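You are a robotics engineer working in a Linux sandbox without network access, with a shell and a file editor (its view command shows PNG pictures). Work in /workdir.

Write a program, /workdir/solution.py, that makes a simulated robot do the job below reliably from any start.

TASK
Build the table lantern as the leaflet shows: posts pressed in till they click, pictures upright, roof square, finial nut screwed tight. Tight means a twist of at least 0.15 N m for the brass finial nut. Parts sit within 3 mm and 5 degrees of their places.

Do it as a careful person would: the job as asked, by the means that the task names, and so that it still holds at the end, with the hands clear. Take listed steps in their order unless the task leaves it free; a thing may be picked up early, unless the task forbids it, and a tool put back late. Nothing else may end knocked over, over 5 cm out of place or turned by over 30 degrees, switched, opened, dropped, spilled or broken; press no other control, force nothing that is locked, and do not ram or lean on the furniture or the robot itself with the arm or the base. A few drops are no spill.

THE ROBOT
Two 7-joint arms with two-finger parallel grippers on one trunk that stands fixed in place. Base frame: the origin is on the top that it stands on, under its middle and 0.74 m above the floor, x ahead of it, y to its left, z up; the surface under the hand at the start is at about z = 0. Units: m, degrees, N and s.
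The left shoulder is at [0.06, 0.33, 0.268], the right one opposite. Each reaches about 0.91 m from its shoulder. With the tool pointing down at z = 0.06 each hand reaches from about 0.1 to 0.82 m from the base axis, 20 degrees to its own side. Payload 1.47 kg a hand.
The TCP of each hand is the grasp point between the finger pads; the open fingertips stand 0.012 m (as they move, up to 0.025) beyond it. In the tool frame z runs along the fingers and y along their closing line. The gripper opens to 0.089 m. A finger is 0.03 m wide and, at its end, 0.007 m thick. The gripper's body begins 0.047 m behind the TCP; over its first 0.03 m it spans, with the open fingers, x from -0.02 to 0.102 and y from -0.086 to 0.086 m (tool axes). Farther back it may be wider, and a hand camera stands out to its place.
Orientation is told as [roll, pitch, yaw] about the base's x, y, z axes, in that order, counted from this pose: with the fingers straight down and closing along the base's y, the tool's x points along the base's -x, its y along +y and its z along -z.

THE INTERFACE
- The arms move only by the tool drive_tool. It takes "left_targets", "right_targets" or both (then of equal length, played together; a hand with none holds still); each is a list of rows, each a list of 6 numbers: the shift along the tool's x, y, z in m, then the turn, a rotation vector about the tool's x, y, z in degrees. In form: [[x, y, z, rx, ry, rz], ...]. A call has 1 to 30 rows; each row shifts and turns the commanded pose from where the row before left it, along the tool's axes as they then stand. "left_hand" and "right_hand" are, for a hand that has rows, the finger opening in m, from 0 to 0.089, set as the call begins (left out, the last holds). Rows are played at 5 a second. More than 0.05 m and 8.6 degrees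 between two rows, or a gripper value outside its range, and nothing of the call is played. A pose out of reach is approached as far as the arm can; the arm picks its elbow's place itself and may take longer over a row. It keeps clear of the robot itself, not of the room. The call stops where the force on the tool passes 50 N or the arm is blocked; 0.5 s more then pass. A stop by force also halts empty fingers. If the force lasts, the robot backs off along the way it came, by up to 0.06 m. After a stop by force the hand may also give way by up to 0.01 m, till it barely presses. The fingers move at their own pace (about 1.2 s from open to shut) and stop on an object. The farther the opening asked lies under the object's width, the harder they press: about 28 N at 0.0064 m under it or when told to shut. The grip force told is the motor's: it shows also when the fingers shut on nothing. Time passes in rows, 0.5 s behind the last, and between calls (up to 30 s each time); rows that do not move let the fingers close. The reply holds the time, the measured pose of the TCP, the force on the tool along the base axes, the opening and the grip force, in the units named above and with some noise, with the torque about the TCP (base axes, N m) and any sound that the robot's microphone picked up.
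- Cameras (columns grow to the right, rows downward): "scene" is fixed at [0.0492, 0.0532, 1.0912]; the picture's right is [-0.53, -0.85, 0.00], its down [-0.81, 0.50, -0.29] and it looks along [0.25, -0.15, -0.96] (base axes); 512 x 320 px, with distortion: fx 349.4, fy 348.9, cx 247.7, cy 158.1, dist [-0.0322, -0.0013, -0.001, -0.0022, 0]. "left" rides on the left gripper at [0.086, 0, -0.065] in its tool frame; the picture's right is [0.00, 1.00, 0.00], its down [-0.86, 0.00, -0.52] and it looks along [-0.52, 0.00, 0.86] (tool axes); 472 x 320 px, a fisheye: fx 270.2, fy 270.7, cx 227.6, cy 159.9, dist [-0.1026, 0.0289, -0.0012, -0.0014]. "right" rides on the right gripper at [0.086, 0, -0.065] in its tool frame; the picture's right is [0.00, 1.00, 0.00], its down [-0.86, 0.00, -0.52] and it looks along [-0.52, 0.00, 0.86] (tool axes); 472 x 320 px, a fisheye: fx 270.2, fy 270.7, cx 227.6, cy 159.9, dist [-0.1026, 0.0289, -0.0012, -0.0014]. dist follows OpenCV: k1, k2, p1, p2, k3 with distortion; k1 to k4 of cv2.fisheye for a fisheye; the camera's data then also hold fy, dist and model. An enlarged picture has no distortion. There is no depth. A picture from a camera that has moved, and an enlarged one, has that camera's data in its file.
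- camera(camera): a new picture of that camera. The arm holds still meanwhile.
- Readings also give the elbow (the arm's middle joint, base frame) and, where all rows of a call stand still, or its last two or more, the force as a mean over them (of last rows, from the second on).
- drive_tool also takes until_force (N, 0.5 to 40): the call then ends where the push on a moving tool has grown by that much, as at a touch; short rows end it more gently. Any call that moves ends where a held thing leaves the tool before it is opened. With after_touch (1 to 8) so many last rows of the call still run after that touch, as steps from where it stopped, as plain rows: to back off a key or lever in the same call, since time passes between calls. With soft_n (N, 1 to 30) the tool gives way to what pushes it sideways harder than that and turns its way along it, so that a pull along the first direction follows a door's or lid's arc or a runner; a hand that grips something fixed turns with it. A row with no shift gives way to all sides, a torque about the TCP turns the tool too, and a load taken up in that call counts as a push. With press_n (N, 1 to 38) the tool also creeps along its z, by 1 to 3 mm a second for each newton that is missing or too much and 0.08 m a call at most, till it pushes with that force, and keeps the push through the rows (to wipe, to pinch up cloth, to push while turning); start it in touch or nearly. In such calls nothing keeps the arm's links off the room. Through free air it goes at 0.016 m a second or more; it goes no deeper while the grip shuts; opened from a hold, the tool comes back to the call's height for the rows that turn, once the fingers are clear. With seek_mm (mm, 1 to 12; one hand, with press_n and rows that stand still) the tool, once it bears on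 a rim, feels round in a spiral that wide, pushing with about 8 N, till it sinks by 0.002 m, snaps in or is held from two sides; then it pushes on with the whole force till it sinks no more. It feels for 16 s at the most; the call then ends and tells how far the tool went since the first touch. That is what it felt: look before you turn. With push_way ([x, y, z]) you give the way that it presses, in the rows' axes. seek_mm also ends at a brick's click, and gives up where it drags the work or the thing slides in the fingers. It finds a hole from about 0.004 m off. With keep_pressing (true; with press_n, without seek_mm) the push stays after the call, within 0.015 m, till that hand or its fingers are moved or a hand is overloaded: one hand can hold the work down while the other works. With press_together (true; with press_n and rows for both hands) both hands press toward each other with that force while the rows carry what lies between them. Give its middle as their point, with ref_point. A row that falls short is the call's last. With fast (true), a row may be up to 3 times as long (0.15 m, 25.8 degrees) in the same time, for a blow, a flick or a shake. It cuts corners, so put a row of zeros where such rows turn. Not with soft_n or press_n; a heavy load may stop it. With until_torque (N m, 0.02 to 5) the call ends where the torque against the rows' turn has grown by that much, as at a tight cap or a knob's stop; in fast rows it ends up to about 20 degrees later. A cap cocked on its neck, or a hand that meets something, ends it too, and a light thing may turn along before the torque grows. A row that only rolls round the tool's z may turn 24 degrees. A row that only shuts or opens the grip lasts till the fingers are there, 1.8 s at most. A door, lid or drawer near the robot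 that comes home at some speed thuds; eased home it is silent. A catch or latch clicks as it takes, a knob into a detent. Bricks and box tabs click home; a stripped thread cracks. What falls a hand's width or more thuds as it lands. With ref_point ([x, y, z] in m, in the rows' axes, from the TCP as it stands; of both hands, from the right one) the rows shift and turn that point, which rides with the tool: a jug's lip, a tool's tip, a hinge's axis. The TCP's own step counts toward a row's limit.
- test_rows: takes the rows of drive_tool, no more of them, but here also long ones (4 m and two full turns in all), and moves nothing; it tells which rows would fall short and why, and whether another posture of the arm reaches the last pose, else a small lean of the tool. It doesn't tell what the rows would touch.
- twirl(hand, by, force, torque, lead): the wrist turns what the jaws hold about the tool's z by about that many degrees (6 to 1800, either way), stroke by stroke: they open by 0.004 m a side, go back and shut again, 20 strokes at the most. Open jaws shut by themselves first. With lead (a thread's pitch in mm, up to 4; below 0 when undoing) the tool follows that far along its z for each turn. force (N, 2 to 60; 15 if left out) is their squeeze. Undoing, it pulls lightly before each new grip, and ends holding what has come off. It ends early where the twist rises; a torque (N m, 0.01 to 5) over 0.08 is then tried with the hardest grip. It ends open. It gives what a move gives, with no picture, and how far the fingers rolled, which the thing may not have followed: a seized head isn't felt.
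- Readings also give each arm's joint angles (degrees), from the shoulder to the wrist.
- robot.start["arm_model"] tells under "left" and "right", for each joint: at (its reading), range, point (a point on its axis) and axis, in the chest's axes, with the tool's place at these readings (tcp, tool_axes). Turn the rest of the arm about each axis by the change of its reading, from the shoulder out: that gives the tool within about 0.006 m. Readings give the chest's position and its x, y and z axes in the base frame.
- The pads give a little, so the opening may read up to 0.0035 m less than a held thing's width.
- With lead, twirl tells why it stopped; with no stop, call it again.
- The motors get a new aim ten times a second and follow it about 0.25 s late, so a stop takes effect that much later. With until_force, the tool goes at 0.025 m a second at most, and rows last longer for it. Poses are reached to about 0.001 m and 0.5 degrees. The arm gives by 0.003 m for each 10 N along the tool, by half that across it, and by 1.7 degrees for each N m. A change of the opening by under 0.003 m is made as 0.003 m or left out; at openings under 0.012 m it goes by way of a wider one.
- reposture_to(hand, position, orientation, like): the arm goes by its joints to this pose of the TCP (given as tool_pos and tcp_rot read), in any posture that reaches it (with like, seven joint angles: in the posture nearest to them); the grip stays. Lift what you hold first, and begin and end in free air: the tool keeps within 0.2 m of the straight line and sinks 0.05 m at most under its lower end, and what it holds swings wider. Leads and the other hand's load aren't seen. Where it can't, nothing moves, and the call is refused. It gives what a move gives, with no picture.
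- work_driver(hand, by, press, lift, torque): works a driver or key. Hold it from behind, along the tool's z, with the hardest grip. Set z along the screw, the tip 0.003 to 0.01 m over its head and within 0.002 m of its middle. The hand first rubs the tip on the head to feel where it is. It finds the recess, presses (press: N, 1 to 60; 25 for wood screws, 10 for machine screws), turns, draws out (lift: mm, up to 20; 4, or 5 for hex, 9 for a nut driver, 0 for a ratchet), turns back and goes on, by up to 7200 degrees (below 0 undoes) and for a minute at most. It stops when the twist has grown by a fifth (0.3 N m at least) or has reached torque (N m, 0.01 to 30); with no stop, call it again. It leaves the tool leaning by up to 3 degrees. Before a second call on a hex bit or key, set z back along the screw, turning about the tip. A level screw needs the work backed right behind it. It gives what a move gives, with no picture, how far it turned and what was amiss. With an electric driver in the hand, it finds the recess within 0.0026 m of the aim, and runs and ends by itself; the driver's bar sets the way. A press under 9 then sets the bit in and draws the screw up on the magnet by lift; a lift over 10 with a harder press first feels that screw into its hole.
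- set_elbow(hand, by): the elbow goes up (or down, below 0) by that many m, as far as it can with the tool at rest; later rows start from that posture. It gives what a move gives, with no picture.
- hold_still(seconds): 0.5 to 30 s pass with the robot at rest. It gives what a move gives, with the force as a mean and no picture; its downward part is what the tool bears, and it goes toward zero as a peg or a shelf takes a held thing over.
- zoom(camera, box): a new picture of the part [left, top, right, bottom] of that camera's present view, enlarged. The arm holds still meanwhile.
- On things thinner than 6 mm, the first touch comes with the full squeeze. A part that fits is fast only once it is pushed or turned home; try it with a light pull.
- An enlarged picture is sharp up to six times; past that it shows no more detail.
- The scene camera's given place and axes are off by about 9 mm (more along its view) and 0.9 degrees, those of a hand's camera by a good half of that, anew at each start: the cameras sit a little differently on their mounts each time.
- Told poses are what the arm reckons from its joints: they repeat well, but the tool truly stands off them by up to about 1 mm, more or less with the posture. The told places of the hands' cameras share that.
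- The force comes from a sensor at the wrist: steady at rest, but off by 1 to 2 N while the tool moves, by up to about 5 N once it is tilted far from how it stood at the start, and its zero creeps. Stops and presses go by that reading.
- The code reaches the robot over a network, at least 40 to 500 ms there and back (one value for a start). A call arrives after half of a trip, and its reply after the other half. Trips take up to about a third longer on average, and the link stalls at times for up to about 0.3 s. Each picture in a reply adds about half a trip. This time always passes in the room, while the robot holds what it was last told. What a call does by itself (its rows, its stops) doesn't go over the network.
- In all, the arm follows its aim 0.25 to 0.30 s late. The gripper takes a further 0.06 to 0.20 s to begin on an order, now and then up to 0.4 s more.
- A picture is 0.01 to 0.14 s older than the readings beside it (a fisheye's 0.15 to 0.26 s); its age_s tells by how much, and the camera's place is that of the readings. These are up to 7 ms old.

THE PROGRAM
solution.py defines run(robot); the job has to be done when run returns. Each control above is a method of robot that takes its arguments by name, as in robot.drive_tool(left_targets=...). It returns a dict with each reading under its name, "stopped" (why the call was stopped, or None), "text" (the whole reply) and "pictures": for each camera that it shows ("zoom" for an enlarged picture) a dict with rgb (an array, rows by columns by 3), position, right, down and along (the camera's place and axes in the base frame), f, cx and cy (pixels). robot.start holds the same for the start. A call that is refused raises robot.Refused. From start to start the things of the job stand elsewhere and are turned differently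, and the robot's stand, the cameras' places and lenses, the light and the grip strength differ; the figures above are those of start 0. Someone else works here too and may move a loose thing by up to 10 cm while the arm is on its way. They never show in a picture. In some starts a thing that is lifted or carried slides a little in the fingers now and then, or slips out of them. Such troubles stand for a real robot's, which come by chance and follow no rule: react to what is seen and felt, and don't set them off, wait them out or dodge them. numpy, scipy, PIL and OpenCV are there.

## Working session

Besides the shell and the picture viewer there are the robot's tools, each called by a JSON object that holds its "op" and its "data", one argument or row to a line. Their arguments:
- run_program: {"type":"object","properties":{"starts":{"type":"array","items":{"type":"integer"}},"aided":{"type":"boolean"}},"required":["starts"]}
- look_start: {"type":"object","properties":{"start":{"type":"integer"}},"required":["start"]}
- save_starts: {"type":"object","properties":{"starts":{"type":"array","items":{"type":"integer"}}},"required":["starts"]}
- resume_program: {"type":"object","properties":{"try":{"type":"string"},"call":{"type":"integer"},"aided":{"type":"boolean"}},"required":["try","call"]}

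Start 0 reads:
clock: 0.0
left_tool_pos: [0.3656, 0.1415, 0.3572]
left_tcp_rot: [-0.2, 0.0, 0.2]
left_force: [0.0, 0.0, 0.0]
left_torque: [0.0, 0.0, 0.0]
left_opening: 0.0889
left_gripper_force: 0.0
left_joint angles: [61.0, -25.2, -22.6, 117.9, -9.3, 85.5, -138.7]
left_elbow: [0.038, 0.411, 0.5539]
right_tool_pos: [0.3983, -0.2334, 0.2785]
right_tcp_rot: [0.0, 0.1, 0.1]
right_force: [0.0, 0.0, 0.0]
right_torque: [0.0, 0.0, 0.0]
right_opening: 0.0889
right_gripper_force: 0.1
right_joint angles: [76.0, -39.3, -46.4, 130.7, -27.7, 80.0, -138.0]
right_elbow: [0.059, -0.4921, 0.5183]
chest position: [0.0001, -0.0001, 0.2681]
chest axes: [[1.0, 0.0004, 0.0], [-0.0004, 1.0, 0.0], [0.0, 0.0, 1.0]]
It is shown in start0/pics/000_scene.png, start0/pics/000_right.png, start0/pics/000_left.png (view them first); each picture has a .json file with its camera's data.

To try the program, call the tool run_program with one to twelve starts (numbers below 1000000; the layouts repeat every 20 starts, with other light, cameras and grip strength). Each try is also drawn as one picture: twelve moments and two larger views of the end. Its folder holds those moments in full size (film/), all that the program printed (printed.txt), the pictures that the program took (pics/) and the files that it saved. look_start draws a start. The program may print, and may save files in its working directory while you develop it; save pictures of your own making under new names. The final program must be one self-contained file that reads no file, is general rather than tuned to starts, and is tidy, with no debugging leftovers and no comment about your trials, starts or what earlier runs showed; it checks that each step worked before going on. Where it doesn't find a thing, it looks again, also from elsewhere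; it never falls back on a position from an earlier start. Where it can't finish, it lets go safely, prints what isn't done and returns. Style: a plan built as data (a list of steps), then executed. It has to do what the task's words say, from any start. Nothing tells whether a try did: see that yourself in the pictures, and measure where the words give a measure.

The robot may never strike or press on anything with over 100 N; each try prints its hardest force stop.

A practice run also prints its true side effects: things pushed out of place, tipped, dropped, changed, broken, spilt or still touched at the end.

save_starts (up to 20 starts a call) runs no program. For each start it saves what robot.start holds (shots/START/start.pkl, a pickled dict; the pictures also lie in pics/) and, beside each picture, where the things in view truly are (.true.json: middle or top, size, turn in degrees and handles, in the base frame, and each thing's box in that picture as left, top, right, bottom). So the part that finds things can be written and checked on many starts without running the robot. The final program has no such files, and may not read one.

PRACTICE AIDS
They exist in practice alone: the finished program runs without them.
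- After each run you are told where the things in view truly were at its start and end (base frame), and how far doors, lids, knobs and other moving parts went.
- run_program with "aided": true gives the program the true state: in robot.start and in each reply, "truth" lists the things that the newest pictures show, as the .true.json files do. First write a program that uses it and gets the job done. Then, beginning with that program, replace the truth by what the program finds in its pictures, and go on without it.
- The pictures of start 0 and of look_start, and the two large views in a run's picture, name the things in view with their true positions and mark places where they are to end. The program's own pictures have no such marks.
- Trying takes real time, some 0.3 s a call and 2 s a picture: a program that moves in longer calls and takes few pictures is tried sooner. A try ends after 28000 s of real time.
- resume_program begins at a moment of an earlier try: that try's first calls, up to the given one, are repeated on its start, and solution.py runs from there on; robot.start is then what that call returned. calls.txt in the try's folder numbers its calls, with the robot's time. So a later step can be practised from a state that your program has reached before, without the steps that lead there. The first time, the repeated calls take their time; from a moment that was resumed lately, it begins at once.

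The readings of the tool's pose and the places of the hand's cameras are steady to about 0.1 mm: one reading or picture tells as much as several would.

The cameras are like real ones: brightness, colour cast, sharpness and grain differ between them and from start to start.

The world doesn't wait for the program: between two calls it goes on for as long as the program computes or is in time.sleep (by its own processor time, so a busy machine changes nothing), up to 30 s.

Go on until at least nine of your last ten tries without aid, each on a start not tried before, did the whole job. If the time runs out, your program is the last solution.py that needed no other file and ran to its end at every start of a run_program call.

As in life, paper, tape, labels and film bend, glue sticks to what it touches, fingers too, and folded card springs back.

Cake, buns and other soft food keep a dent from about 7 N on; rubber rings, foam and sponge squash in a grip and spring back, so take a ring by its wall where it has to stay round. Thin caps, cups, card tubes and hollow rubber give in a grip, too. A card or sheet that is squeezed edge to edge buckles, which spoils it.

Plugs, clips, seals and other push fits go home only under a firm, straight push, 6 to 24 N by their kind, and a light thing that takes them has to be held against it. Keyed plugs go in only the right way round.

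```bash
cd /workdir; ls -laR . | head -50; cat start0/pics/*.json; nproc; free -g; python3 -c "import cv2, scipy, numpy; print(cv2.__version__, scipy.__version__, numpy.__version__)"; python3 --version; pip list 2>/dev/null
```

```text
.:
total 16
drwxr-xr-x  4 agent agent 4096 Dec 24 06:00 .
drwxr-xr-x 22 root  root  4096 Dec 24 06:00 ..
drwxr-xr-x  2 agent agent 4096 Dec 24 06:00 pics
drwxr-xr-x  3 agent agent 4096 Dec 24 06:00 start0

./pics:
total 8
drwxr-xr-x 2 agent agent 4096 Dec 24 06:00 .
drwxr-xr-x 4 agent agent 4096 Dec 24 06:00 ..

./start0:
total 12
drwxr-xr-x 3 agent agent 4096 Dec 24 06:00 .
drwxr-xr-x 4 agent agent 4096 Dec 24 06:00 ..
drwxr-xr-x 2 agent agent 4096 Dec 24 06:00 pics

./start0/pics:
total 740
drwxr-xr-x 2 agent agent   4096 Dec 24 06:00 .
drwxr-xr-x 3 agent agent   4096 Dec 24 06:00 ..
-rw-r--r-- 1 agent agent    275 Jan  1  1970 000_left.json
-rw-r--r-- 1 agent agent 220511 Jan  1  1970 000_left.png
-rw-r--r-- 1 agent agent    273 Jan  1  1970 000_right.json
-rw-r--r-- 1 agent agent 258865 Jan  1  1970 000_right.png
-rw-r--r-- 1 agent agent    279 Jan  1  1970 000_scene.json
-rw-r--r-- 1 agent agent 251227 Jan  1  1970 000_scene.png
{"position": [0.2811, 0.1425, 0.4227], "right": [-0.0033, 1.0, -0.0025], "down": [0.8556, 0.0042, 0.5175], "along": [0.5175, -0.0004, -0.8556], "f": 270.2, "cx": 227.6, "cy": 159.9, "fy": 270.7, "dist": [-0.1026, 0.0289, -0.0012, -0.0014], "model": "fisheye", "age_s": 0.186}{"position": [0.3118, -0.2338, 0.3433], "right": [-0.0024, 1.0, 0.0005], "down": [0.8561, 0.0018, 0.5168], "along": [0.5168, 0.0016, -0.8561], "f": 270.2, "cx": 227.6, "cy": 159.9, "fy": 270.7, "dist": [-0.1026, 0.0289, -0.0012, -0.0014], "model": "fisheye", "age_s": 0.19}{"position": [0.0492, 0.0532, 1.0912], "right": [-0.5271, -0.8498, 0.0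], "down": [-0.8127, 0.5041, -0.2923], "along": [0.2484, -0.1541, -0.9563], "f": 349.4, "cx": 247.7, "cy": 158.1, "fy": 348.9, "dist": [-0.0322, -0.0013, -0.001, -0.0022, 0], "model": "radial", "age_s": 0.101}2
               total        used        free      shared  buff/cache   available
Mem:               3           0           3           0           0           3
Swap:              0           0           0
4.12.0 1.16.1 2.3.5
Python 3.13.15
```

View /workdir/start0/pics/000_scene.png

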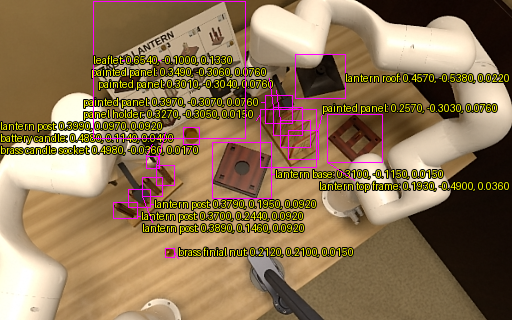

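View /workdir/start0/pics/000_right.png

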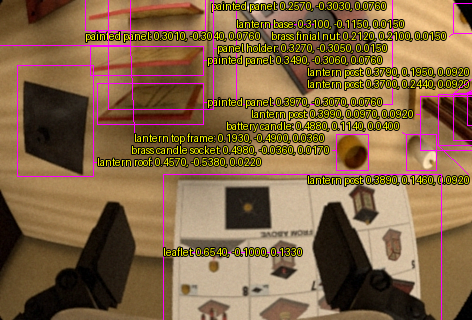

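View /workdir/start0/pics/000_left.png

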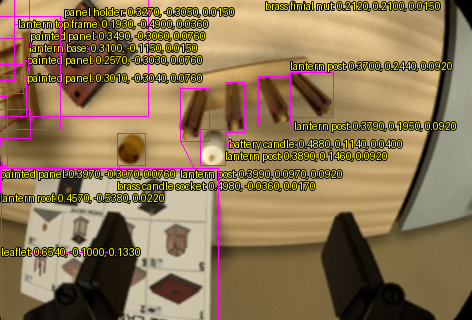

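{"op": "save_starts", "data": {
  "starts": [0,1,2,3,4,5,6,7,8,9,10,11,12,13,14,15,16,17,18,19]
}}

```text
shots/0: start.pkl, pics/000_scene.true.json, pics/000_right.true.json, pics/000_left.true.json
shots/1: start.pkl, pics/000_scene.true.json, pics/000_right.true.json, pics/000_left.true.json
shots/2: start.pkl, pics/000_scene.true.json, pics/000_right.true.json, pics/000_left.true.json
shots/3: start.pkl, pics/000_scene.true.json, pics/000_right.true.json, pics/000_left.true.json
shots/4: start.pkl, pics/000_scene.true.json, pics/000_right.true.json, pics/000_left.true.json
shots/5: start.pkl, pics/000_scene.true.json, pics/000_right.true.json, pics/000_left.true.json
shots/6: start.pkl, pics/000_scene.true.json, pics/000_right.true.json, pics/000_left.true.json
shots/7: start.pkl, pics/000_scene.true.json, pics/000_right.true.json, pics/000_left.true.json
shots/8: start.pkl, pics/000_scene.true.json, pics/000_right.true.json, pics/000_left.true.json
shots/9: start.pkl, pics/000_scene.true.json, pics/000_right.true.json, pics/000_left.true.json
shots/10: start.pkl, pics/000_scene.true.json, pics/000_right.true.json, pics/000_left.true.json
shots/11: start.pkl, pics/000_scene.true.json, pics/000_right.true.json, pics/000_left.true.json
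shots/12: start.pkl, pics/000_scene.true.json, pics/000_right.true.json, pics/000_left.true.json
shots/13: start.pkl, pics/000_scene.true.json, pics/000_right.true.json, pics/000_left.true.json
shots/14: start.pkl, pics/000_scene.true.json, pics/000_right.true.json, pics/000_left.true.json
shots/15: start.pkl, pics/000_scene.true.json, pics/000_right.true.json, pics/000_left.true.json
shots/16: start.pkl, pics/000_scene.true.json, pics/000_right.true.json, pics/000_left.true.json
shots/17: start.pkl, pics/000_scene.true.json, pics/000_right.true.json, pics/000_left.true.json
shots/18: start.pkl, pics/000_scene.true.json, pics/000_right.true.json, pics/000_left.true.json
shots/19: start.pkl, pics/000_scene.true.json, pics/000_right.true.json, pics/000_left.true.json
```

{"op": "look_start", "data": {
  "start": 1
}}

```text
clock: 0.0
left_tool_pos: [0.3747, 0.1133, 0.3072]
left_tcp_rot: [0.0, 0.0, 0.0]
left_force: [0.0, 0.0, 0.0]
left_torque: [0.0, 0.0, 0.0]
left_opening: 0.0888
left_gripper_force: 0.0
left_joint angles: [60.2, -20.5, -21.7, 122.8, -7.6, 76.4, -138.4]
left_elbow: [0.0479, 0.389, 0.5598]
right_tool_pos: [0.406, -0.2206, 0.2562]
right_tcp_rot: [-0.1, 0.0, 0.3]
right_force: [0.0, 0.0, 0.0]
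right_torque: [0.0, 0.0, 0.0]
right_opening: 0.0888
right_gripper_force: 0.1
right_joint angles: [77.8, -36.1, -49.1, 132.2, -27.5, 75.2, -137.9]
right_elbow: [0.0681, -0.4798, 0.5251]
chest position: [-0.0002, -0.0, 0.2679]
chest axes: [[1.0, 0.0004, 0.0], [-0.0004, 1.0, 0.0], [0.0, 0.0, 1.0]]
pictures: runs/002_start1/pics/000_scene.png, runs/002_start1/pics/000_right.png, runs/002_start1/pics/000_left.png
```

```bash
cd /workdir; cat shots/0/pics/000_scene.true.json; echo; python3 -c "
import pickle
s=pickle.load(open('shots/0/start.pkl','rb'))
for k,v in s.items():
    if k=='pictures':
        for c,p in v.items(): print(c,{a:(b if a!='rgb' else b.shape) for a,b in p.items()})
    else: print(k,repr(v))
"; ls -R shots/0 runs
```

```text
{"time_s": 0.0, "things": [{"name": "lantern base", "centre": [0.31, -0.115, 0.015], "size": [0.15, 0.15, 0.03], "yaw": -53.0, "tilt": 0, "foot_top_z": [0.0, 0.03], "box": [212, 142, 271, 198]}, {"name": "painted panel", "centre": [0.257, -0.303, 0.076], "size": [0.089, 0.004, 0.139], "yaw": -92.0, "tilt": 2, "foot_top_z": [0.006, 0.145], "box": [288, 130, 318, 159]}, {"name": "painted panel", "centre": [0.301, -0.304, 0.076], "size": [0.089, 0.004, 0.139], "yaw": -92.0, "tilt": 2, "foot_top_z": [0.006, 0.145], "box": [280, 120, 310, 147]}, {"name": "painted panel", "centre": [0.349, -0.306, 0.076], "size": [0.089, 0.004, 0.139], "yaw": -92.0, "tilt": 2, "foot_top_z": [0.006, 0.145], "box": [273, 107, 302, 135]}, {"name": "painted panel", "centre": [0.397, -0.307, 0.076], "size": [0.089, 0.004, 0.139], "yaw": -92.0, "tilt": 2, "foot_top_z": [0.006, 0.145], "box": [265, 95, 292, 123]}, {"name": "brass candle socket", "centre": [0.498, -0.036, 0.017], "size": [0.046, 0.046, 0.034], "yaw": 4.0, "tilt": 0, "foot_top_z": [0.0, 0.034], "box":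 [183, 127, 199, 144]}, {"name": "battery candle", "centre": [0.488, 0.114, 0.04], "size": [0.037, 0.037, 0.08], "yaw": -23.0, "tilt": 0, "foot_top_z": [0.0, 0.08], "box": [146, 156, 159, 168]}, {"name": "lantern top frame", "centre": [0.193, -0.49, 0.036], "size": [0.128, 0.128, 0.072], "yaw": -171.0, "tilt": 0, "foot_top_z": [0.0, 0.072], "box": [327, 114, 382, 162]}, {"name": "lantern roof", "centre": [0.457, -0.538, 0.022], "size": [0.15, 0.15, 0.044], "yaw": -109.0, "tilt": 0, "foot_top_z": [0.0, 0.044], "box": [295, 54, 345, 98]}, {"name": "lantern post", "centre": [0.37, 0.244, 0.092], "size": [0.018, 0.018, 0.167], "yaw": -79.0, "tilt": 0, "foot_top_z": [0.008, 0.175], "box": [113, 202, 137, 218]}, {"name": "lantern post", "centre": [0.379, 0.195, 0.092], "size": [0.018, 0.018, 0.167], "yaw": -79.0, "tilt": 0, "foot_top_z": [0.008, 0.175], "box": [128, 189, 150, 207]}, {"name": "lantern post", "centre": [0.389, 0.146, 0.092], "size": [0.018, 0.018, 0.167], "yaw": -79.0, "tilt": 0, "foot_top_z": [0.008, 0.175], "box": [142, 177, 162, 196]}, {"name": "lantern post", "centre": [0.399, 0.097, 0.092], "size": [0.018, 0.018, 0.167], "yaw": -79.0, "tilt": 0, "foot_top_z": [0.008, 0.175], "box": [156, 165, 174, 185]}, {"name": "brass finial nut", "centre": [0.212, 0.21, 0.015], "size": [0.026, 0.026, 0.03], "yaw": -138.0, "tilt": 0, "foot_top_z": [0.0, 0.03], "box": [165, 248, 174, 257]}, {"name": "panel holder", "centre": [0.327, -0.305, 0.015], "size": [0.1, 0.19, 0.03], "yaw": -92.0, "tilt": 0, "foot_top_z": [0.0, 0.03], "box": [260, 109, 316, 167]}, {"name": "leaflet", "centre": [0.654, -0.1, 0.133], "size": [0.42, 0.193, 0.265], "yaw": -90.0, "tilt": 0, "foot_top_z": [0.0, 0.265], "box": [93, 1, 245, 138]}]}
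stopped None
text 'clock: 0.0\nleft_tool_pos: [0.3656, 0.1415, 0.3572]\nleft_tcp_rot: [-0.2, 0.0, 0.2]\nleft_force: [0.0, 0.0, 0.0]\nleft_torque: [0.0, 0.0, 0.0]\nleft_opening: 0.0889\nleft_gripper_force: 0.0\nleft_joint angles: [61.0, -25.2, -22.6, 117.9, -9.3, 85.5, -138.7]\nleft_elbow: [0.038, 0.411, 0.5539]\nright_tool_pos: [0.3983, -0.2334, 0.2785]\nright_tcp_rot: [0.0, 0.1, 0.1]\nright_force: [0.0, 0.0, 0.0]\nright_torque: [0.0, 0.0, 0.0]\nright_opening: 0.0889\nright_gripper_force: 0.1\nright_joint angles: [76.0, -39.3, -46.4, 130.7, -27.7, 80.0, -138.0]\nright_elbow: [0.059, -0.4921, 0.5183]\nchest position: [0.0001, -0.0001, 0.2681]\nchest axes: [[1.0, 0.0004, 0.0], [-0.0004, 1.0, 0.0], [0.0, 0.0, 1.0]]'
clock 0.0
left_tool_pos [0.3656, 0.1415, 0.3572]
left_tcp_rot [-0.2, 0.0, 0.2]
left_force [0.0, 0.0, 0.0]
left_torque [0.0, 0.0, 0.0]
left_opening 0.0889
left_gripper_force 0.0
left_joint angles [61.0, -25.2, -22.6, 117.9, -9.3, 85.5, -138.7]
left_elbow [0.038, 0.411, 0.5539]
right_tool_pos [0.3983, -0.2334, 0.2785]
right_tcp_rot [0.0, 0.1, 0.1]
right_force [0.0, 0.0, 0.0]
right_torque [0.0, 0.0, 0.0]
right_opening 0.0889
right_gripper_force 0.1
right_joint angles [76.0, -39.3, -46.4, 130.7, -27.7, 80.0, -138.0]
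right_elbow [0.059, -0.4921, 0.5183]
chest position [0.0001, -0.0001, 0.2681]
chest axes [[1.0, 0.0004, 0.0], [-0.0004, 1.0, 0.0], [0.0, 0.0, 1.0]]
scene {'position': array([0.0492, 0.0532, 1.0912]), 'right': array([-0.5271, -0.8498,  0.    ]), 'down': array([-0.8127,  0.5041, -0.2923]), 'along': array([ 0.2484, -0.1541, -0.9563]), 'f': 349.4, 'cx': 247.7, 'cy': 158.1, 'fy': 348.9, 'dist': array([-0.0322, -0.0013, -0.001 , -0.0022,  0.    ]), 'model': 'radial', 'age_s': 0.101, 'rgb': (320, 512, 3)}
right {'position': array([ 0.3118, -0.2338,  0.3433]), 'right': array([-2.4e-03,  1.0e+00,  5.0e-04]), 'down': array([0.8561, 0.0018, 0.5168]), 'along': array([ 0.5168,  0.0016, -0.8561]), 'f': 270.2, 'cx': 227.6, 'cy': 159.9, 'fy': 270.7, 'dist': array([-0.1026,  0.0289, -0.0012, -0.0014]), 'model': 'fisheye', 'age_s': 0.19, 'rgb': (320, 472, 3)}
left {'position': array([0.2811, 0.1425, 0.4227]), 'right': array([-0.0033,  1.    , -0.0025]), 'down': array([0.8556, 0.0042, 0.5175]), 'along': array([ 5.175e-01, -4.000e-04, -8.556e-01]), 'f': 270.2, 'cx': 227.6, 'cy': 159.9, 'fy': 270.7, 'dist': array([-0.1026,  0.0289, -0.0012, -0.0014]), 'model': 'fisheye', 'age_s': 0.186, 'rgb': (320, 472, 3)}
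arm_model {'left': {'at': [61.01, -25.23, -22.6, 117.93, -9.34, 85.53, -138.74], 'range': [[-175.0, 175.0], [-116.0, 118.0], [-175.0, 175.0], [-3.0, 181.0], [-175.0, 175.0], [-95.0, 178.0], [-175.0, 175.0]], 'point': [[0.06, 0.33, 0.0], [0.06, 0.33, 0.0], [-0.0005, 0.4393, 0.2651], [0.0384, 0.4107, 0.2857], [0.3084, 0.192, 0.336], [0.3084, 0.192, 0.336], [0.3657, 0.1417, 0.2391]], 'axis': [[0.0, 0.0, -1.0], [0.8747, 0.4846, 0.0], [0.2066, -0.3729, -0.9046], [0.6391, 0.7515, -0.1638], [-0.7514, 0.6555, 0.0759], [0.6573, 0.7536, -0.0021], [-0.0002, 0.0029, 1.0]], 'slides': [False, False, False, False, False, False, False], 'tcp': [0.3658, 0.1413, 0.0893], 'tool_axes': [[-1.0, -0.0028, -0.0001], [-0.0028, 1.0, -0.0029], [0.0002, -0.0029, -1.0]]}, 'right': {'at': [76.0, -39.26, -46.45, 130.73, -27.72, 79.97, -138.02], 'range': [[-175.0, 175.0], [-116.0, 118.0], [-175.0, 175.0], [-3.0, 181.0], [-175.0, 175.0], [-95.0, 178.0], [-175.0, 175.0]], 'point': [[0.06, -0.33, 0.0], [0.06, -0.33, 0.0], [0.0151, -0.5099, 0.2269], [0.0588, -0.4919, 0.2498], [0.3422, -0.2846, 0.2574], [0.3422, -0.2846, 0.2574], [0.3985, -0.2337, 0.1604]], 'axis': [[0.0, 0.0, 1.0], [-0.9703, 0.242, 0.0], [-0.1531, -0.614, 0.7743], [-0.5328, 0.7112, 0.4587], [0.7306, 0.66, -0.1748], [-0.6703, 0.7421, 0.0007], [-0.001, 0.0001, -1.0]], 'slides': [False, False, False, False, False, False, False], 'tcp': [0.3983, -0.2337, 0.0106], 'tool_axes': [[-1.0, -0.0018, 0.001], [-0.0018, 1.0, 0.0001], [-0.001, 0.0001, -1.0]]}}
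runs:
002_start1

runs/002_start1:
pics

runs/002_start1/pics:
000_left.json
000_left.png
000_right.json
000_right.png
000_scene.json
000_scene.png

shots/0:
pics
start.pkl

shots/0/pics:
000_left.json
000_left.png
000_left.true.json
000_right.json
000_right.png
000_right.true.json
000_scene.json
000_scene.png
000_scene.true.json
```

```bash
cd /workdir; mkdir -p v; python3 -c "
from PIL import Image
for g in range(4):
  W=Image.new('RGB',(512*3,320*2))
  for i in range(6):
    if g*6+i<20:
      W.paste(Image.open(f'shots/{g*6+i}/pics/000_scene.png'),(512*(i%3),320*(i//3)))
  W.save(f'v/scenes{g}.png')
"
```

```text
(no output)
```

View /workdir/v/scenes0.png

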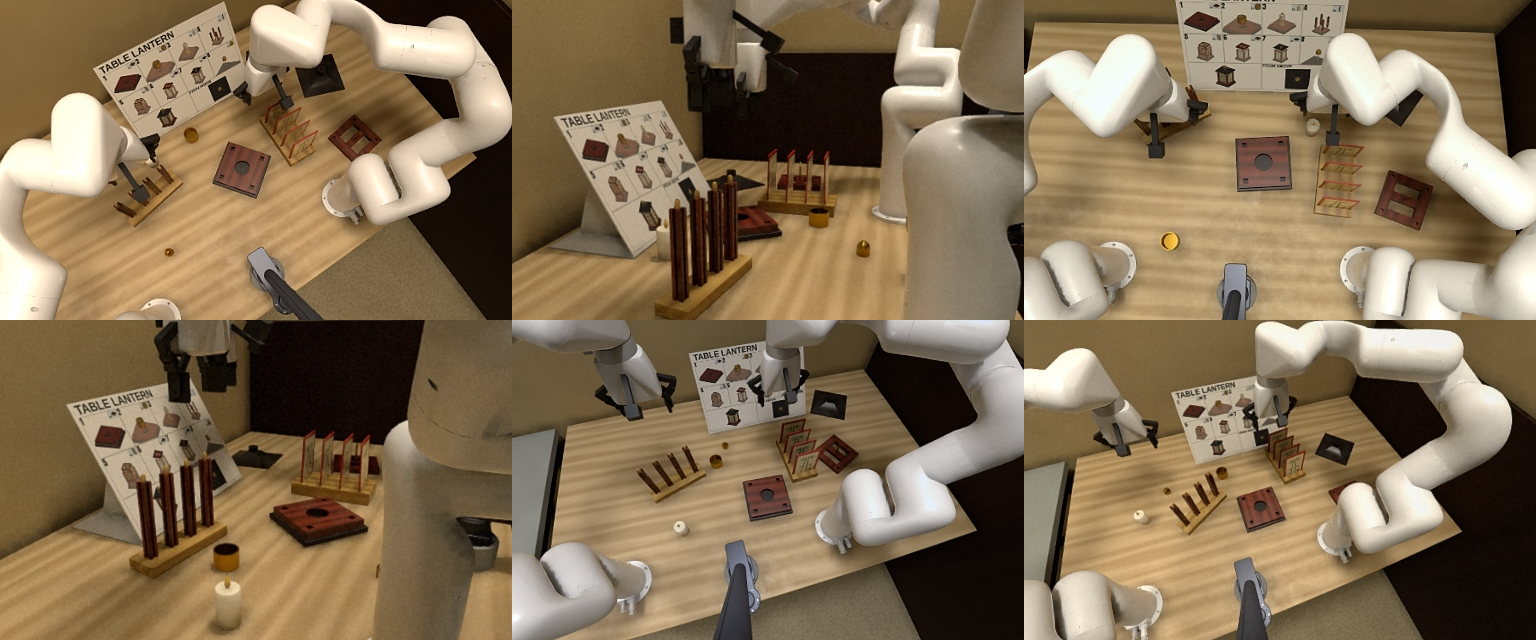

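View /workdir/v/scenes1.png

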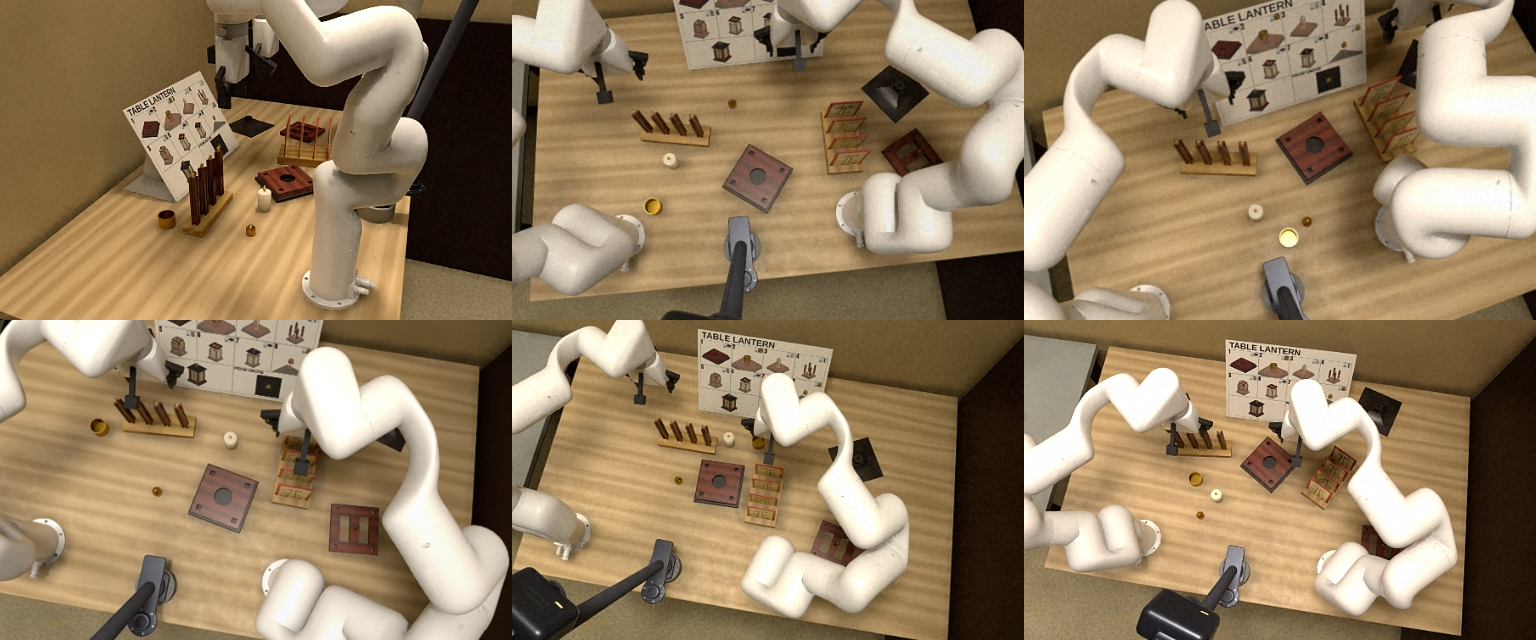

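```bash
cd /workdir; python3 -c "
import json,pickle
for i in range(20):
    T={}
    for c in ['scene','left','right']:
        for t in json.load(open(f'shots/{i}/pics/000_{c}.true.json'))['things']:
            T[(t['name'],tuple(t['centre']))]=t
    s=pickle.load(open(f'shots/{i}/start.pkl','rb'))
    print('==',i,s['left_tool_pos'],s['right_tool_pos'],s['pictures']['scene']['position'],s['pictures']['scene']['along'])
    print('  '+'; '.join(f\"{k[0].split()[-1]} {k[1][0]:.2f},{k[1][1]:.2f} {t['yaw']:.0f}\" for k,t in sorted(T.items())))
    if i in (0,1,2,3,7,11): print('  ',sorted(set((k[0].split()[-1],tuple(t['size']),tuple(t['foot_top_z'])) for k,t in T.items())))
"
```

```text
== 0 [0.3656, 0.1415, 0.3572] [0.3983, -0.2334, 0.2785] [0.0492 0.0532 1.0912] [ 0.2484 -0.1541 -0.9563]
  candle 0.49,0.11 -23; socket 0.50,-0.04 4; nut 0.21,0.21 -138; base 0.31,-0.12 -53; post 0.37,0.24 -79; post 0.38,0.20 -79; post 0.39,0.15 -79; post 0.40,0.10 -79; roof 0.46,-0.54 -109; frame 0.19,-0.49 -171; leaflet 0.65,-0.10 -90; panel 0.26,-0.30 -92; panel 0.30,-0.30 -92; panel 0.35,-0.31 -92; panel 0.40,-0.31 -92; holder 0.33,-0.30 -92
   [('base', (0.15, 0.15, 0.03), (0.0, 0.03)), ('candle', (0.037, 0.037, 0.08), (0.0, 0.08)), ('frame', (0.128, 0.128, 0.072), (0.0, 0.072)), ('holder', (0.1, 0.19, 0.03), (0.0, 0.03)), ('leaflet', (0.42, 0.193, 0.265), (0.0, 0.265)), ('nut', (0.026, 0.026, 0.03), (0.0, 0.03)), ('panel', (0.089, 0.004, 0.139), (0.006, 0.145)), ('post', (0.018, 0.018, 0.167), (0.008, 0.175)), ('roof', (0.15, 0.15, 0.044), (0.0, 0.044)), ('socket', (0.046, 0.046, 0.034), (0.0, 0.034))]
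== 1 [0.3747, 0.1133, 0.3072] [0.406, -0.2206, 0.2562] [0.1552 0.7032 0.3553] [ 0.2296 -0.9506 -0.2089]
  candle 0.50,0.02 -121; socket 0.24,-0.22 -66; nut 0.14,-0.08 -127; base 0.41,-0.15 124; post 0.37,0.04 -102; post 0.38,0.09 -102; post 0.39,0.14 -102; post 0.40,0.19 -102; roof 0.55,-0.51 51; frame 0.34,-0.56 -175; panel 0.24,-0.33 -90; panel 0.28,-0.33 -90; panel 0.33,-0.33 -90; panel 0.38,-0.33 -90; holder 0.31,-0.33 -90; holder 0.39,0.12 -102
   [('base', (0.15, 0.15, 0.03), (0.0, 0.03)), ('candle', (0.037, 0.037, 0.08), (0.0, 0.08)), ('frame', (0.128, 0.128, 0.072), (0.0, 0.072)), ('holder', (0.1, 0.19, 0.03), (0.0, 0.03)), ('holder', (0.2, 0.06, 0.022), (0.0, 0.022)), ('nut', (0.026, 0.026, 0.03), (0.0, 0.03)), ('panel', (0.089, 0.004, 0.139), (0.006, 0.145)), ('post', (0.018, 0.018, 0.167), (0.008, 0.175)), ('roof', (0.15, 0.15, 0.044), (0.0, 0.044)), ('socket', (0.046, 0.046, 0.034), (0.0, 0.034))]
== 2 [0.3685, 0.1312, 0.3266] [0.4169, -0.2002, 0.2583] [ 0.0938 -0.073   1.1664] [ 0.2213  0.0034 -0.9752]
  candle 0.44,-0.19 -90; socket 0.13,0.18 -43; nut 0.43,0.38 -27; base 0.34,-0.06 -86; post 0.42,0.26 -61; post 0.45,0.21 -61; post 0.47,0.17 -61; post 0.50,0.13 -61; roof 0.56,-0.43 -126; frame 0.25,-0.45 160; leaflet 0.65,-0.05 -90; panel 0.23,-0.25 -96; panel 0.27,-0.26 -96; panel 0.32,-0.26 -96; panel 0.37,-0.27 -96; holder 0.30,-0.26 -96
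   [('base', (0.15, 0.15, 0.03), (0.0, 0.03)), ('candle', (0.037, 0.037, 0.08), (0.0, 0.08)), ('frame', (0.128, 0.128, 0.072), (0.0, 0.072)), ('holder', (0.1, 0.19, 0.03), (0.0, 0.03)), ('leaflet', (0.42, 0.193, 0.265), (0.0, 0.265)), ('nut', (0.026, 0.026, 0.03), (0.0, 0.03)), ('panel', (0.089, 0.004, 0.139), (0.006, 0.145)), ('post', (0.018, 0.018, 0.167), (0.008, 0.175)), ('roof', (0.15, 0.15, 0.044), (0.0, 0.044)), ('socket', (0.046, 0.046, 0.034), (0.0, 0.034))]
== 3 [0.3843, 0.2575, 0.3174] [0.5438, -0.0821, 0.2751] [0.0496 0.8037 0.4109] [ 0.3995 -0.8536 -0.3344]
  candle 0.30,0.34 -99; socket 0.38,0.20 70; nut 0.12,0.12 123; base 0.28,-0.02 -130; post 0.47,0.12 -100; post 0.48,0.17 -100; post 0.49,0.21 -100; post 0.50,0.26 -100; roof 0.60,-0.38 5; frame 0.30,-0.44 104; leaflet 0.65,0.00 -90; panel 0.23,-0.21 -90; panel 0.28,-0.21 -90; panel 0.32,-0.21 -90; panel 0.37,-0.21 -90; holder 0.48,0.19 -100
   [('base', (0.15, 0.15, 0.03), (0.0, 0.03)), ('candle', (0.037, 0.037, 0.08), (0.0, 0.08)), ('frame', (0.128, 0.128, 0.072), (0.0, 0.072)), ('holder', (0.2, 0.06, 0.022), (0.0, 0.022)), ('leaflet', (0.42, 0.193, 0.265), (0.0, 0.265)), ('nut', (0.026, 0.026, 0.03), (0.0, 0.03)), ('panel', (0.089, 0.004, 0.139), (0.006, 0.145)), ('post', (0.018, 0.018, 0.167), (0.008, 0.175)), ('roof', (0.15, 0.15, 0.044), (0.0, 0.044)), ('socket', (0.046, 0.046, 0.034), (0.0, 0.034))]
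== 4 [0.3728, 0.1185, 0.3562] [0.4066, -0.2206, 0.2775] [-0.0921 -0.0174  0.7778] [ 0.4525 -0.1156 -0.8842]
  candle 0.18,0.15 156; socket 0.41,0.00 75; nut 0.48,-0.04 -167; base 0.22,-0.14 86; post 0.34,0.22 -71; post 0.35,0.18 -71; post 0.37,0.13 -71; post 0.39,0.08 -71; roof 0.59,-0.54 150; frame 0.33,-0.45 -64; leaflet 0.65,-0.20 -90; panel 0.28,-0.30 -89; panel 0.32,-0.30 -89; panel 0.37,-0.30 -89; panel 0.42,-0.29 -89; holder 0.35,-0.30 -89
== 5 [0.4581, 0.2049, 0.2673] [0.4139, -0.2071, 0.2798] [-0.0877 -0.0263  0.7843] [ 0.5111 -0.1857 -0.8392]
  candle 0.35,0.30 64; socket 0.46,-0.01 112; nut 0.45,0.21 -115; base 0.26,-0.11 -179; post 0.28,0.15 -56; post 0.31,0.11 -56; post 0.34,0.07 -56; post 0.36,0.03 -56; roof 0.44,-0.54 134; frame 0.18,-0.47 4; panel 0.36,-0.29 -83; panel 0.40,-0.28 -83; panel 0.45,-0.28 -83; panel 0.50,-0.27 -83; holder 0.43,-0.28 -83; holder 0.32,0.09 -56
== 6 [0.3677, 0.1355, 0.3402] [0.3724, -0.1214, 0.3373] [-0.0229  1.042   0.6864] [ 0.3202 -0.8223 -0.4704]
  candle 0.30,0.09 105; socket 0.51,0.25 -6; nut 0.29,0.21 -143; base 0.27,-0.05 136; post 0.43,0.10 -90; post 0.43,0.14 -90; post 0.43,0.20 -90; post 0.43,0.24 -90; roof 0.55,-0.44 -108; frame 0.33,-0.46 74; leaflet 0.62,-0.06 -93; panel 0.19,-0.25 -82; panel 0.23,-0.25 -82; panel 0.28,-0.24 -82; panel 0.33,-0.23 -82; holder 0.43,0.17 -90
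== 7 [0.3992, 0.2337, 0.3012] [0.432, -0.1665, 0.2954] [-0.0407 -0.0609  1.1176] [ 0.2613 -0.0244 -0.965 ]
  candle 0.26,0.18 30; socket 0.14,0.24 9; nut 0.42,-0.01 -96; base 0.19,-0.06 54; post 0.33,0.09 -101; post 0.34,0.14 -101; post 0.35,0.19 -101; post 0.36,0.24 -101; roof 0.42,-0.51 34; frame 0.21,-0.51 28; leaflet 0.65,-0.09 -89; panel 0.20,-0.31 -91; panel 0.25,-0.31 -91; panel 0.30,-0.31 -91; panel 0.34,-0.32 -91; holder 0.35,0.17 -101
   [('base', (0.15, 0.15, 0.03), (0.0, 0.03)), ('candle', (0.037, 0.037, 0.08), (0.0, 0.08)), ('frame', (0.128, 0.128, 0.072), (0.0, 0.072)), ('holder', (0.2, 0.06, 0.022), (0.0, 0.022)), ('leaflet', (0.42, 0.193, 0.265), (0.0, 0.265)), ('nut', (0.026, 0.026, 0.03), (0.0, 0.03)), ('panel', (0.089, 0.004, 0.139), (0.006, 0.145)), ('post', (0.018, 0.018, 0.167), (0.008, 0.175)), ('roof', (0.15, 0.15, 0.044), (0.0, 0.044)), ('socket', (0.046, 0.046, 0.034), (0.0, 0.034))]
== 8 [0.3901, 0.0336, 0.3059] [0.4206, -0.4214, 0.303] [2.0000e-04 9.5000e-03 1.0865e+00] [ 0.3114 -0.0976 -0.9452]
  candle 0.20,0.00 -14; socket 0.12,-0.05 -178; nut 0.14,-0.11 130; base 0.32,-0.20 -75; post 0.34,-0.01 -110; post 0.35,0.03 -110; post 0.37,0.08 -110; post 0.39,0.13 -110; roof 0.45,-0.59 -135; frame 0.07,-0.48 -179; panel 0.25,-0.40 -88; panel 0.29,-0.40 -88; panel 0.34,-0.40 -88; panel 0.39,-0.39 -88; holder 0.32,-0.40 -88; holder 0.36,0.06 -110
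== 9 [0.4593, 0.0577, 0.2659] [0.3615, -0.2889, 0.3438] [ 0.0747 -0.2211  1.1763] [ 0.2102  0.0318 -0.9771]
  candle 0.41,-0.12 119; socket 0.40,0.25 85; nut 0.24,0.05 124; base 0.26,-0.13 -101; post 0.43,0.16 -86; post 0.43,0.11 -86; post 0.43,0.06 -86; post 0.44,0.01 -86; roof 0.56,-0.55 162; frame 0.23,-0.49 94; leaflet 0.65,-0.10 -90; panel 0.29,-0.31 -92; panel 0.33,-0.31 -92; panel 0.38,-0.31 -92; panel 0.43,-0.31 -92; holder 0.43,0.08 -86
== 10 [0.4975, 0.0933, 0.2703] [0.3709, -0.2767, 0.3253] [-0.0596 -0.2994  1.4087] [ 0.2918  0.0469 -0.9553]
  candle 0.45,-0.12 9; socket 0.47,-0.22 -175; nut 0.29,0.02 47; base 0.30,-0.12 -89; post 0.43,-0.06 -90; post 0.43,-0.01 -90; post 0.43,0.04 -90; post 0.43,0.10 -90; roof 0.46,-0.56 116; frame 0.16,-0.52 76; panel 0.21,-0.27 -91; panel 0.25,-0.27 -91; panel 0.30,-0.27 -91; panel 0.35,-0.27 -91; holder 0.28,-0.27 -91; holder 0.43,0.02 -90
== 11 [0.3499, 0.176, 0.3373] [0.3647, -0.144, 0.3514] [-0.0693 -0.1322  1.4584] [ 0.2777  0.0391 -0.9599]
  candle 0.24,0.10 -165; socket 0.29,0.19 -25; nut 0.17,0.15 1; base 0.39,-0.05 -122; post 0.40,0.26 -83; post 0.41,0.21 -83; post 0.41,0.16 -83; post 0.42,0.12 -83; roof 0.65,-0.41 -107; frame 0.16,-0.47 92; panel 0.30,-0.23 -118; panel 0.34,-0.25 -118; panel 0.38,-0.28 -118; panel 0.42,-0.30 -118; holder 0.36,-0.27 -118; holder 0.41,0.19 -83
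   [('base', (0.15, 0.15, 0.03), (0.0, 0.03)), ('candle', (0.037, 0.037, 0.08), (0.0, 0.08)), ('frame', (0.128, 0.128, 0.072), (0.0, 0.072)), ('holder', (0.1, 0.19, 0.03), (0.0, 0.03)), ('holder', (0.2, 0.06, 0.022), (0.0, 0.022)), ('nut', (0.026, 0.026, 0.03), (0.0, 0.03)), ('panel', (0.089, 0.004, 0.139), (0.006, 0.145)), ('post', (0.018, 0.018, 0.167), (0.008, 0.175)), ('roof', (0.15, 0.15, 0.044), (0.0, 0.044)), ('socket', (0.046, 0.046, 0.034), (0.0, 0.034))]
== 12 [0.3863, 0.0669, 0.3154] [0.3787, -0.2658, 0.359] [0.0277 0.0104 1.079 ] [ 0.2401 -0.1881 -0.9524]
  candle 0.32,0.15 57; socket 0.10,-0.01 -153; nut 0.26,-0.04 27; base 0.27,-0.19 68; post 0.45,0.08 -90; post 0.45,-0.07 -90; post 0.45,-0.02 -90; post 0.45,0.03 -90; roof 0.39,-0.63 -142; frame 0.11,-0.56 -58; leaflet 0.62,-0.20 -88; panel 0.25,-0.41 -75; panel 0.29,-0.40 -75; panel 0.34,-0.39 -75; panel 0.39,-0.38 -75; holder 0.45,0.01 -90
== 13 [0.3806, 0.0932, 0.348] [0.3409, -0.1908, 0.3594] [-0.0423  0.0207  1.152 ] [ 0.2897 -0.0963 -0.9523]
  candle 0.42,-0.07 -119; socket 0.30,0.30 127; nut 0.22,0.07 -38; base 0.23,-0.06 -175; post 0.38,0.03 -96; post 0.38,0.08 -96; post 0.39,0.13 -96; post 0.39,0.18 -96; roof 0.53,-0.53 114; frame 0.25,-0.46 -114; panel 0.22,-0.27 -81; panel 0.26,-0.27 -81; panel 0.31,-0.26 -81; panel 0.35,-0.25 -81; holder 0.29,-0.26 -81; holder 0.38,0.11 -96
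== 14 [0.3452, 0.1854, 0.3377] [0.4439, -0.1315, 0.2612] [0.1249 0.839  0.5374] [ 0.2306 -0.8504 -0.4728]
  candle 0.48,0.20 132; socket 0.28,-0.04 81; nut 0.30,0.37 -176; base 0.45,-0.01 178; post 0.32,0.14 -93; post 0.32,0.18 -93; post 0.33,0.23 -93; post 0.33,0.28 -93; roof 0.58,-0.40 124; frame 0.21,-0.39 -109; leaflet 0.65,0.00 -90; panel 0.28,-0.16 -109; panel 0.33,-0.17 -109; panel 0.37,-0.19 -109; panel 0.42,-0.21 -109; holder 0.35,-0.18 -109
== 15 [0.378, 0.1032, 0.2909] [0.3358, -0.2015, 0.3433] [-0.1309  0.2819  0.9443] [ 0.4027 -0.3987 -0.8239]
  candle 0.45,-0.21 0; socket 0.21,0.06 -147; nut 0.20,0.21 -105; base 0.26,-0.10 179; post 0.34,0.07 -128; post 0.37,0.11 -128; post 0.40,0.15 -128; post 0.43,0.19 -128; roof 0.45,-0.62 135; frame 0.24,-0.46 -83; panel 0.22,-0.28 -74; panel 0.26,-0.27 -74; panel 0.30,-0.26 -74; panel 0.35,-0.25 -74; holder 0.28,-0.27 -74; holder 0.39,0.13 -128
== 16 [0.4395, 0.1444, 0.2946] [0.4158, -0.2044, 0.3133] [-0.0798 -0.0346  0.7973] [ 0.6142 -0.2651 -0.7433]
  candle 0.52,0.21 125; socket 0.47,-0.05 127; nut 0.49,0.03 -24; base 0.33,-0.14 87; post 0.33,0.24 -65; post 0.35,0.19 -65; post 0.38,0.14 -65; post 0.40,0.10 -65; roof 0.54,-0.47 -104; frame 0.27,-0.51 154; panel 0.34,-0.29 -91; panel 0.38,-0.29 -91; panel 0.43,-0.29 -91; panel 0.47,-0.29 -91; holder 0.41,-0.29 -91; holder 0.36,0.17 -65
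== 17 [0.4608, -0.0408, 0.2293] [0.4582, -0.4481, 0.2554] [ 5.5800e-02 -1.0000e-04  1.0636e+00] [ 0.2411 -0.1293 -0.9618]
  candle 0.26,0.01 -139; socket 0.29,-0.08 23; nut 0.41,-0.17 116; base 0.24,-0.24 180; post 0.45,0.08 -84; post 0.46,0.03 -84; post 0.47,-0.02 -84; post 0.47,-0.07 -84; roof 0.43,-0.63 143; frame 0.12,-0.48 -62; leaflet 0.63,-0.18 -89; panel 0.28,-0.39 -90; panel 0.32,-0.39 -90; panel 0.37,-0.39 -90; panel 0.42,-0.39 -90; holder 0.46,0.00 -84
== 18 [0.3816, 0.0883, 0.3189] [0.3582, -0.1593, 0.3529] [0.0209 0.721  0.5328] [ 0.4335 -0.7993 -0.4163]
  candle 0.22,0.00 142; socket 0.52,0.23 120; nut 0.28,0.10 -81; base 0.32,-0.13 98; post 0.37,0.23 -77; post 0.39,0.18 -77; post 0.40,0.13 -77; post 0.41,0.08 -77; roof 0.53,-0.56 -82; frame 0.25,-0.47 65; leaflet 0.60,-0.14 -92; panel 0.28,-0.29 -90; panel 0.32,-0.29 -90; panel 0.37,-0.29 -90; panel 0.42,-0.29 -90; holder 0.39,0.15 -77
== 19 [0.4327, 0.1649, 0.2907] [0.3523, -0.1707, 0.3488] [-0.1446  0.1923  0.8582] [ 0.5063 -0.2731 -0.818 ]
  candle 0.30,0.16 -105; socket 0.15,-0.04 165; nut 0.33,0.09 175; base 0.36,-0.12 -21; post 0.42,0.08 -92; post 0.42,0.13 -92; post 0.42,0.18 -92; post 0.42,0.23 -92; roof 0.52,-0.39 95; frame 0.21,-0.53 96; leaflet 0.61,-0.04 -85; panel 0.20,-0.33 -89; panel 0.24,-0.33 -89; panel 0.29,-0.33 -89; panel 0.34,-0.32 -89; holder 0.42,0.15 -92
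```

```bash
cd /workdir; mkdir -p dev; cat > dev/base.py <<'EOF'
import numpy as np, cv2, pickle, time
from scipy.spatial.transform import Rotation as Rot
from PIL import Image
R0=np.diag([-1.,1,-1])
def rot_of(rpy): return Rot.from_euler('xyz',rpy,degrees=True).as_matrix()@R0
def rpy_of(R): return Rot.from_matrix(R@R0.T).as_euler('xyz',degrees=True)
class B:
    def __init__(s,robot):
        s.r=robot; s.last=robot.start; s.n=0
    def pose(s,h): return np.array(s.last[h+'_tool_pos']),rot_of(s.last[h+'_tcp_rot'])
    def rows(s,p0,Ra,p,Rb,step=0.045,ang=8):
        rv=Rot.from_matrix(Ra.T@Rb).as_rotvec()
        n=max(1,int(np.ceil(max(np.linalg.norm(p-p0)/step,np.degrees(np.linalg.norm(rv))/ang))))
        out=[];R=Ra
        for i in range(n):
            out.append(list(R.T@((p-p0)/n))+list(np.degrees(rv/n)))
            R=R@Rot.from_rotvec(rv/n).as_matrix()
        return [[float(x) for x in r] for r in out]
    def go(s,h,p,R=None,step=0.045,**kw):
        p0,Ra=s.pose(h)
        if R is None:R=Ra
        rows=s.rows(p0,Ra,np.array(p,float),R,step)
        while rows:
            s.last=s.r.drive_tool(**{h+'_targets':rows[:30]},**kw); rows=rows[30:]
        print('go',h,np.round(p,4),'->',s.last[h+'_tool_pos'],s.last[h+'_tcp_rot'],s.last['stopped'],s.last[h+'_force'],s.last[h+'_opening'],s.last['clock'])
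        return s.last
    def save(s,name,pic):
        pickle.dump(pic,open(name+'.pkl','wb')); Image.fromarray(pic['rgb']).save(name+'.png')
    def zoom(s,c,box,name):
        r=s.r.zoom(camera=c,box=box); p=r['pictures']['zoom']; s.save(name,p); return p
    def cam(s,c,name):
        r=s.r.camera(camera=c); p=r['pictures'][c]; s.save(name,p); return p
EOF
cat dev/base.py > solution.py; cat >> solution.py <<'EOF'
def run(robot):
    b=B(robot)
    print([a for a in dir(robot) if not a.startswith('_')])
    r=b.go('left',[0.3,0.35,0.36])
    print(r['text'], r['pictures'].keys(), r.keys())
    r=b.go('right',[0.40,-0.10,0.33],rot_of([0,-15,0]))
    b.cam('right','a')
    r=robot.zoom(camera='right',box=[100,100,300,250]); print(r['text']); print({k:(v if k!='rgb' else v.shape) for k,v in r['pictures']['zoom'].items()})
    b.go('right',[0.40,-0.3,0.4],rot_of([0,0,0]))
    b.zoom('scene',[90,0,250,140],'leaf')
    b.go('right',[0.45,-0.10,0.33],rot_of([0,-20,0]))
    b.cam('right','b')
    for i,(x,y) in enumerate([(x,y) for y in (20,110) for x in (60,170,280)]):
        b.zoom('right',[x,y,x+140,y+110],f'z{i}')
EOF
```

```text
(no output)
```

{"op": "run_program", "data": {
  "starts": [0]
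}}

```text
start 0: the program ran to its end; ended at 13 s after 14 calls; force stops 0; side effects: none; picture: runs/003_start0/film.png
truly, at the start (base frame, m): lantern base middle [0.31, -0.115, 0.015], turned -53.0 degrees; painted panel middle [0.257, -0.303, 0.076], turned -92.0 degrees; painted panel middle [0.301, -0.304, 0.076], turned -92.0 degrees; painted panel middle [0.349, -0.306, 0.076], turned -92.0 degrees; painted panel middle [0.397, -0.307, 0.076], turned -92.0 degrees; brass candle socket middle [0.498, -0.036, 0.017], turned 4.0 degrees; battery candle middle [0.488, 0.114, 0.04], turned -23.0 degrees; lantern top frame middle [0.193, -0.49, 0.036], turned -171.0 degrees; lantern roof middle [0.457, -0.538, 0.022], turned -109.0 degrees; lantern post middle [0.37, 0.244, 0.092], turned -79.0 degrees; lantern post middle [0.379, 0.195, 0.092], turned -79.0 degrees; lantern post middle [0.389, 0.146, 0.092], turned -79.0 degrees; lantern post middle [0.399, 0.097, 0.092], turned -79.0 degrees; brass finial nut middle [0.212, 0.21, 0.015], turned -138.0 degrees; panel holder middle [0.327, -0.305, 0.015], turned -92.0 degrees; leaflet middle [0.654, -0.1, 0.133], turned -90.0 degrees
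truly, at the end (base frame, m): lantern base middle [0.31, -0.115, 0.015], turned -53.0 degrees; painted panel middle [0.257, -0.303, 0.076], turned -92.0 degrees; painted panel middle [0.301, -0.304, 0.076], turned -92.0 degrees; painted panel middle [0.349, -0.306, 0.076], turned -92.0 degrees; painted panel middle [0.397, -0.307, 0.076], turned -92.0 degrees; brass candle socket middle [0.498, -0.036, 0.017], turned 4.0 degrees; battery candle middle [0.488, 0.114, 0.04], turned -23.0 degrees; lantern top frame middle [0.193, -0.49, 0.036], turned -171.0 degrees; lantern roof middle [0.457, -0.538, 0.022], turned -109.0 degrees; lantern post middle [0.37, 0.244, 0.092], turned -79.0 degrees; lantern post middle [0.379, 0.195, 0.092], turned -79.0 degrees; lantern post middle [0.389, 0.146, 0.092], turned -79.0 degrees; lantern post middle [0.399, 0.097, 0.092], turned -79.0 degrees; brass finial nut middle [0.212, 0.21, 0.015], turned -138.0 degrees; leaflet middle [0.654, -0.1, 0.133], turned -90.0 degrees; panel holder middle [0.327, -0.305, 0.015], turned -92.0 degrees
['Refused', 'start']
go left [0.3  0.35 0.36] -> [0.3007, 0.3493, 0.3612] [-0.1, 0.0, 0.2] None [-0.1, 0.1, 0.2] 0.0889 2.4
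clock: 2.4
left_tool_pos: [0.3007, 0.3493, 0.3612]
left_tcp_rot: [-0.1, 0.0, 0.2]
left_force: [-0.1, 0.1, 0.2]
left_torque: [-0.01, -0.01, 0.0]
left_opening: 0.0889
left_gripper_force: 0.1
left_joint angles: [48.3, -55.9, -27.2, 130.6, -22.6, 101.1, -152.3]
left_elbow: [-0.0661, 0.5071, 0.4711]
right_tool_pos: [0.3983, -0.2334, 0.2784]
right_tcp_rot: [0.0, 0.1, 0.1]
right_force: [-0.1, 0.0, 0.0]
right_torque: [0.01, -0.02, 0.0]
right_opening: 0.0889
right_gripper_force: 0.0
right_joint angles: [76.0, -39.2, -46.5, 130.7, -27.7, 80.0, -138.0]
right_elbow: [0.059, -0.4921, 0.5183]
left joints allow a turn about the tool's z of: [90.0, -360.0]
chest position: [0.0001, -0.0001, 0.2681]
chest axes: [[1.0, 0.0, 0.0], [0.0, 1.0, 0.0], [0.0, 0.0, 1.0]] dict_keys([]) dict_keys(['stopped', 'text', 'clock', 'left_tool_pos', 'left_tcp_rot', 'left_force', 'left_torque', 'left_opening', 'left_gripper_force', 'left_joint angles', 'left_elbow', 'right_tool_pos', 'right_tcp_rot', 'right_force', 'right_torque', 'right_opening', 'right_gripper_force', 'right_joint angles', 'right_elbow', "left joints allow a turn about the tool's z of", 'chest position', 'chest axes', 'pictures'])
go right [ 0.4  -0.1   0.33] -> [0.4, -0.101, 0.3304] [0.0, -14.8, -0.1] None [-0.1, 0.1, 0.0] 0.0889 4.8
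2.06 times; it has an f, cx and cy of its own
{'position': array([ 0.3005, -0.1009,  0.3706]), 'right': array([0.0022, 1.    , 0.0017]), 'down': array([ 0.6952, -0.0027,  0.7188]), 'along': array([ 7.188e-01, -5.000e-04, -6.952e-01]), 'f': 556.6, 'cx': 309.4, 'cy': 196.9, 'age_s': 0.177, 'rgb': (472, 472, 3)}
go right [ 0.4 -0.3  0.4] -> [0.4001, -0.2988, 0.3998] [-0.1, -0.4, 0.3] None [0.1, 0.0, 0.1] 0.0889 8.0
go right [ 0.45 -0.1   0.33] -> [0.4506, -0.0999, 0.33] [0.1, -19.9, -0.1] None [0.4, -0.5, 0.2] 0.0889 10.1
```

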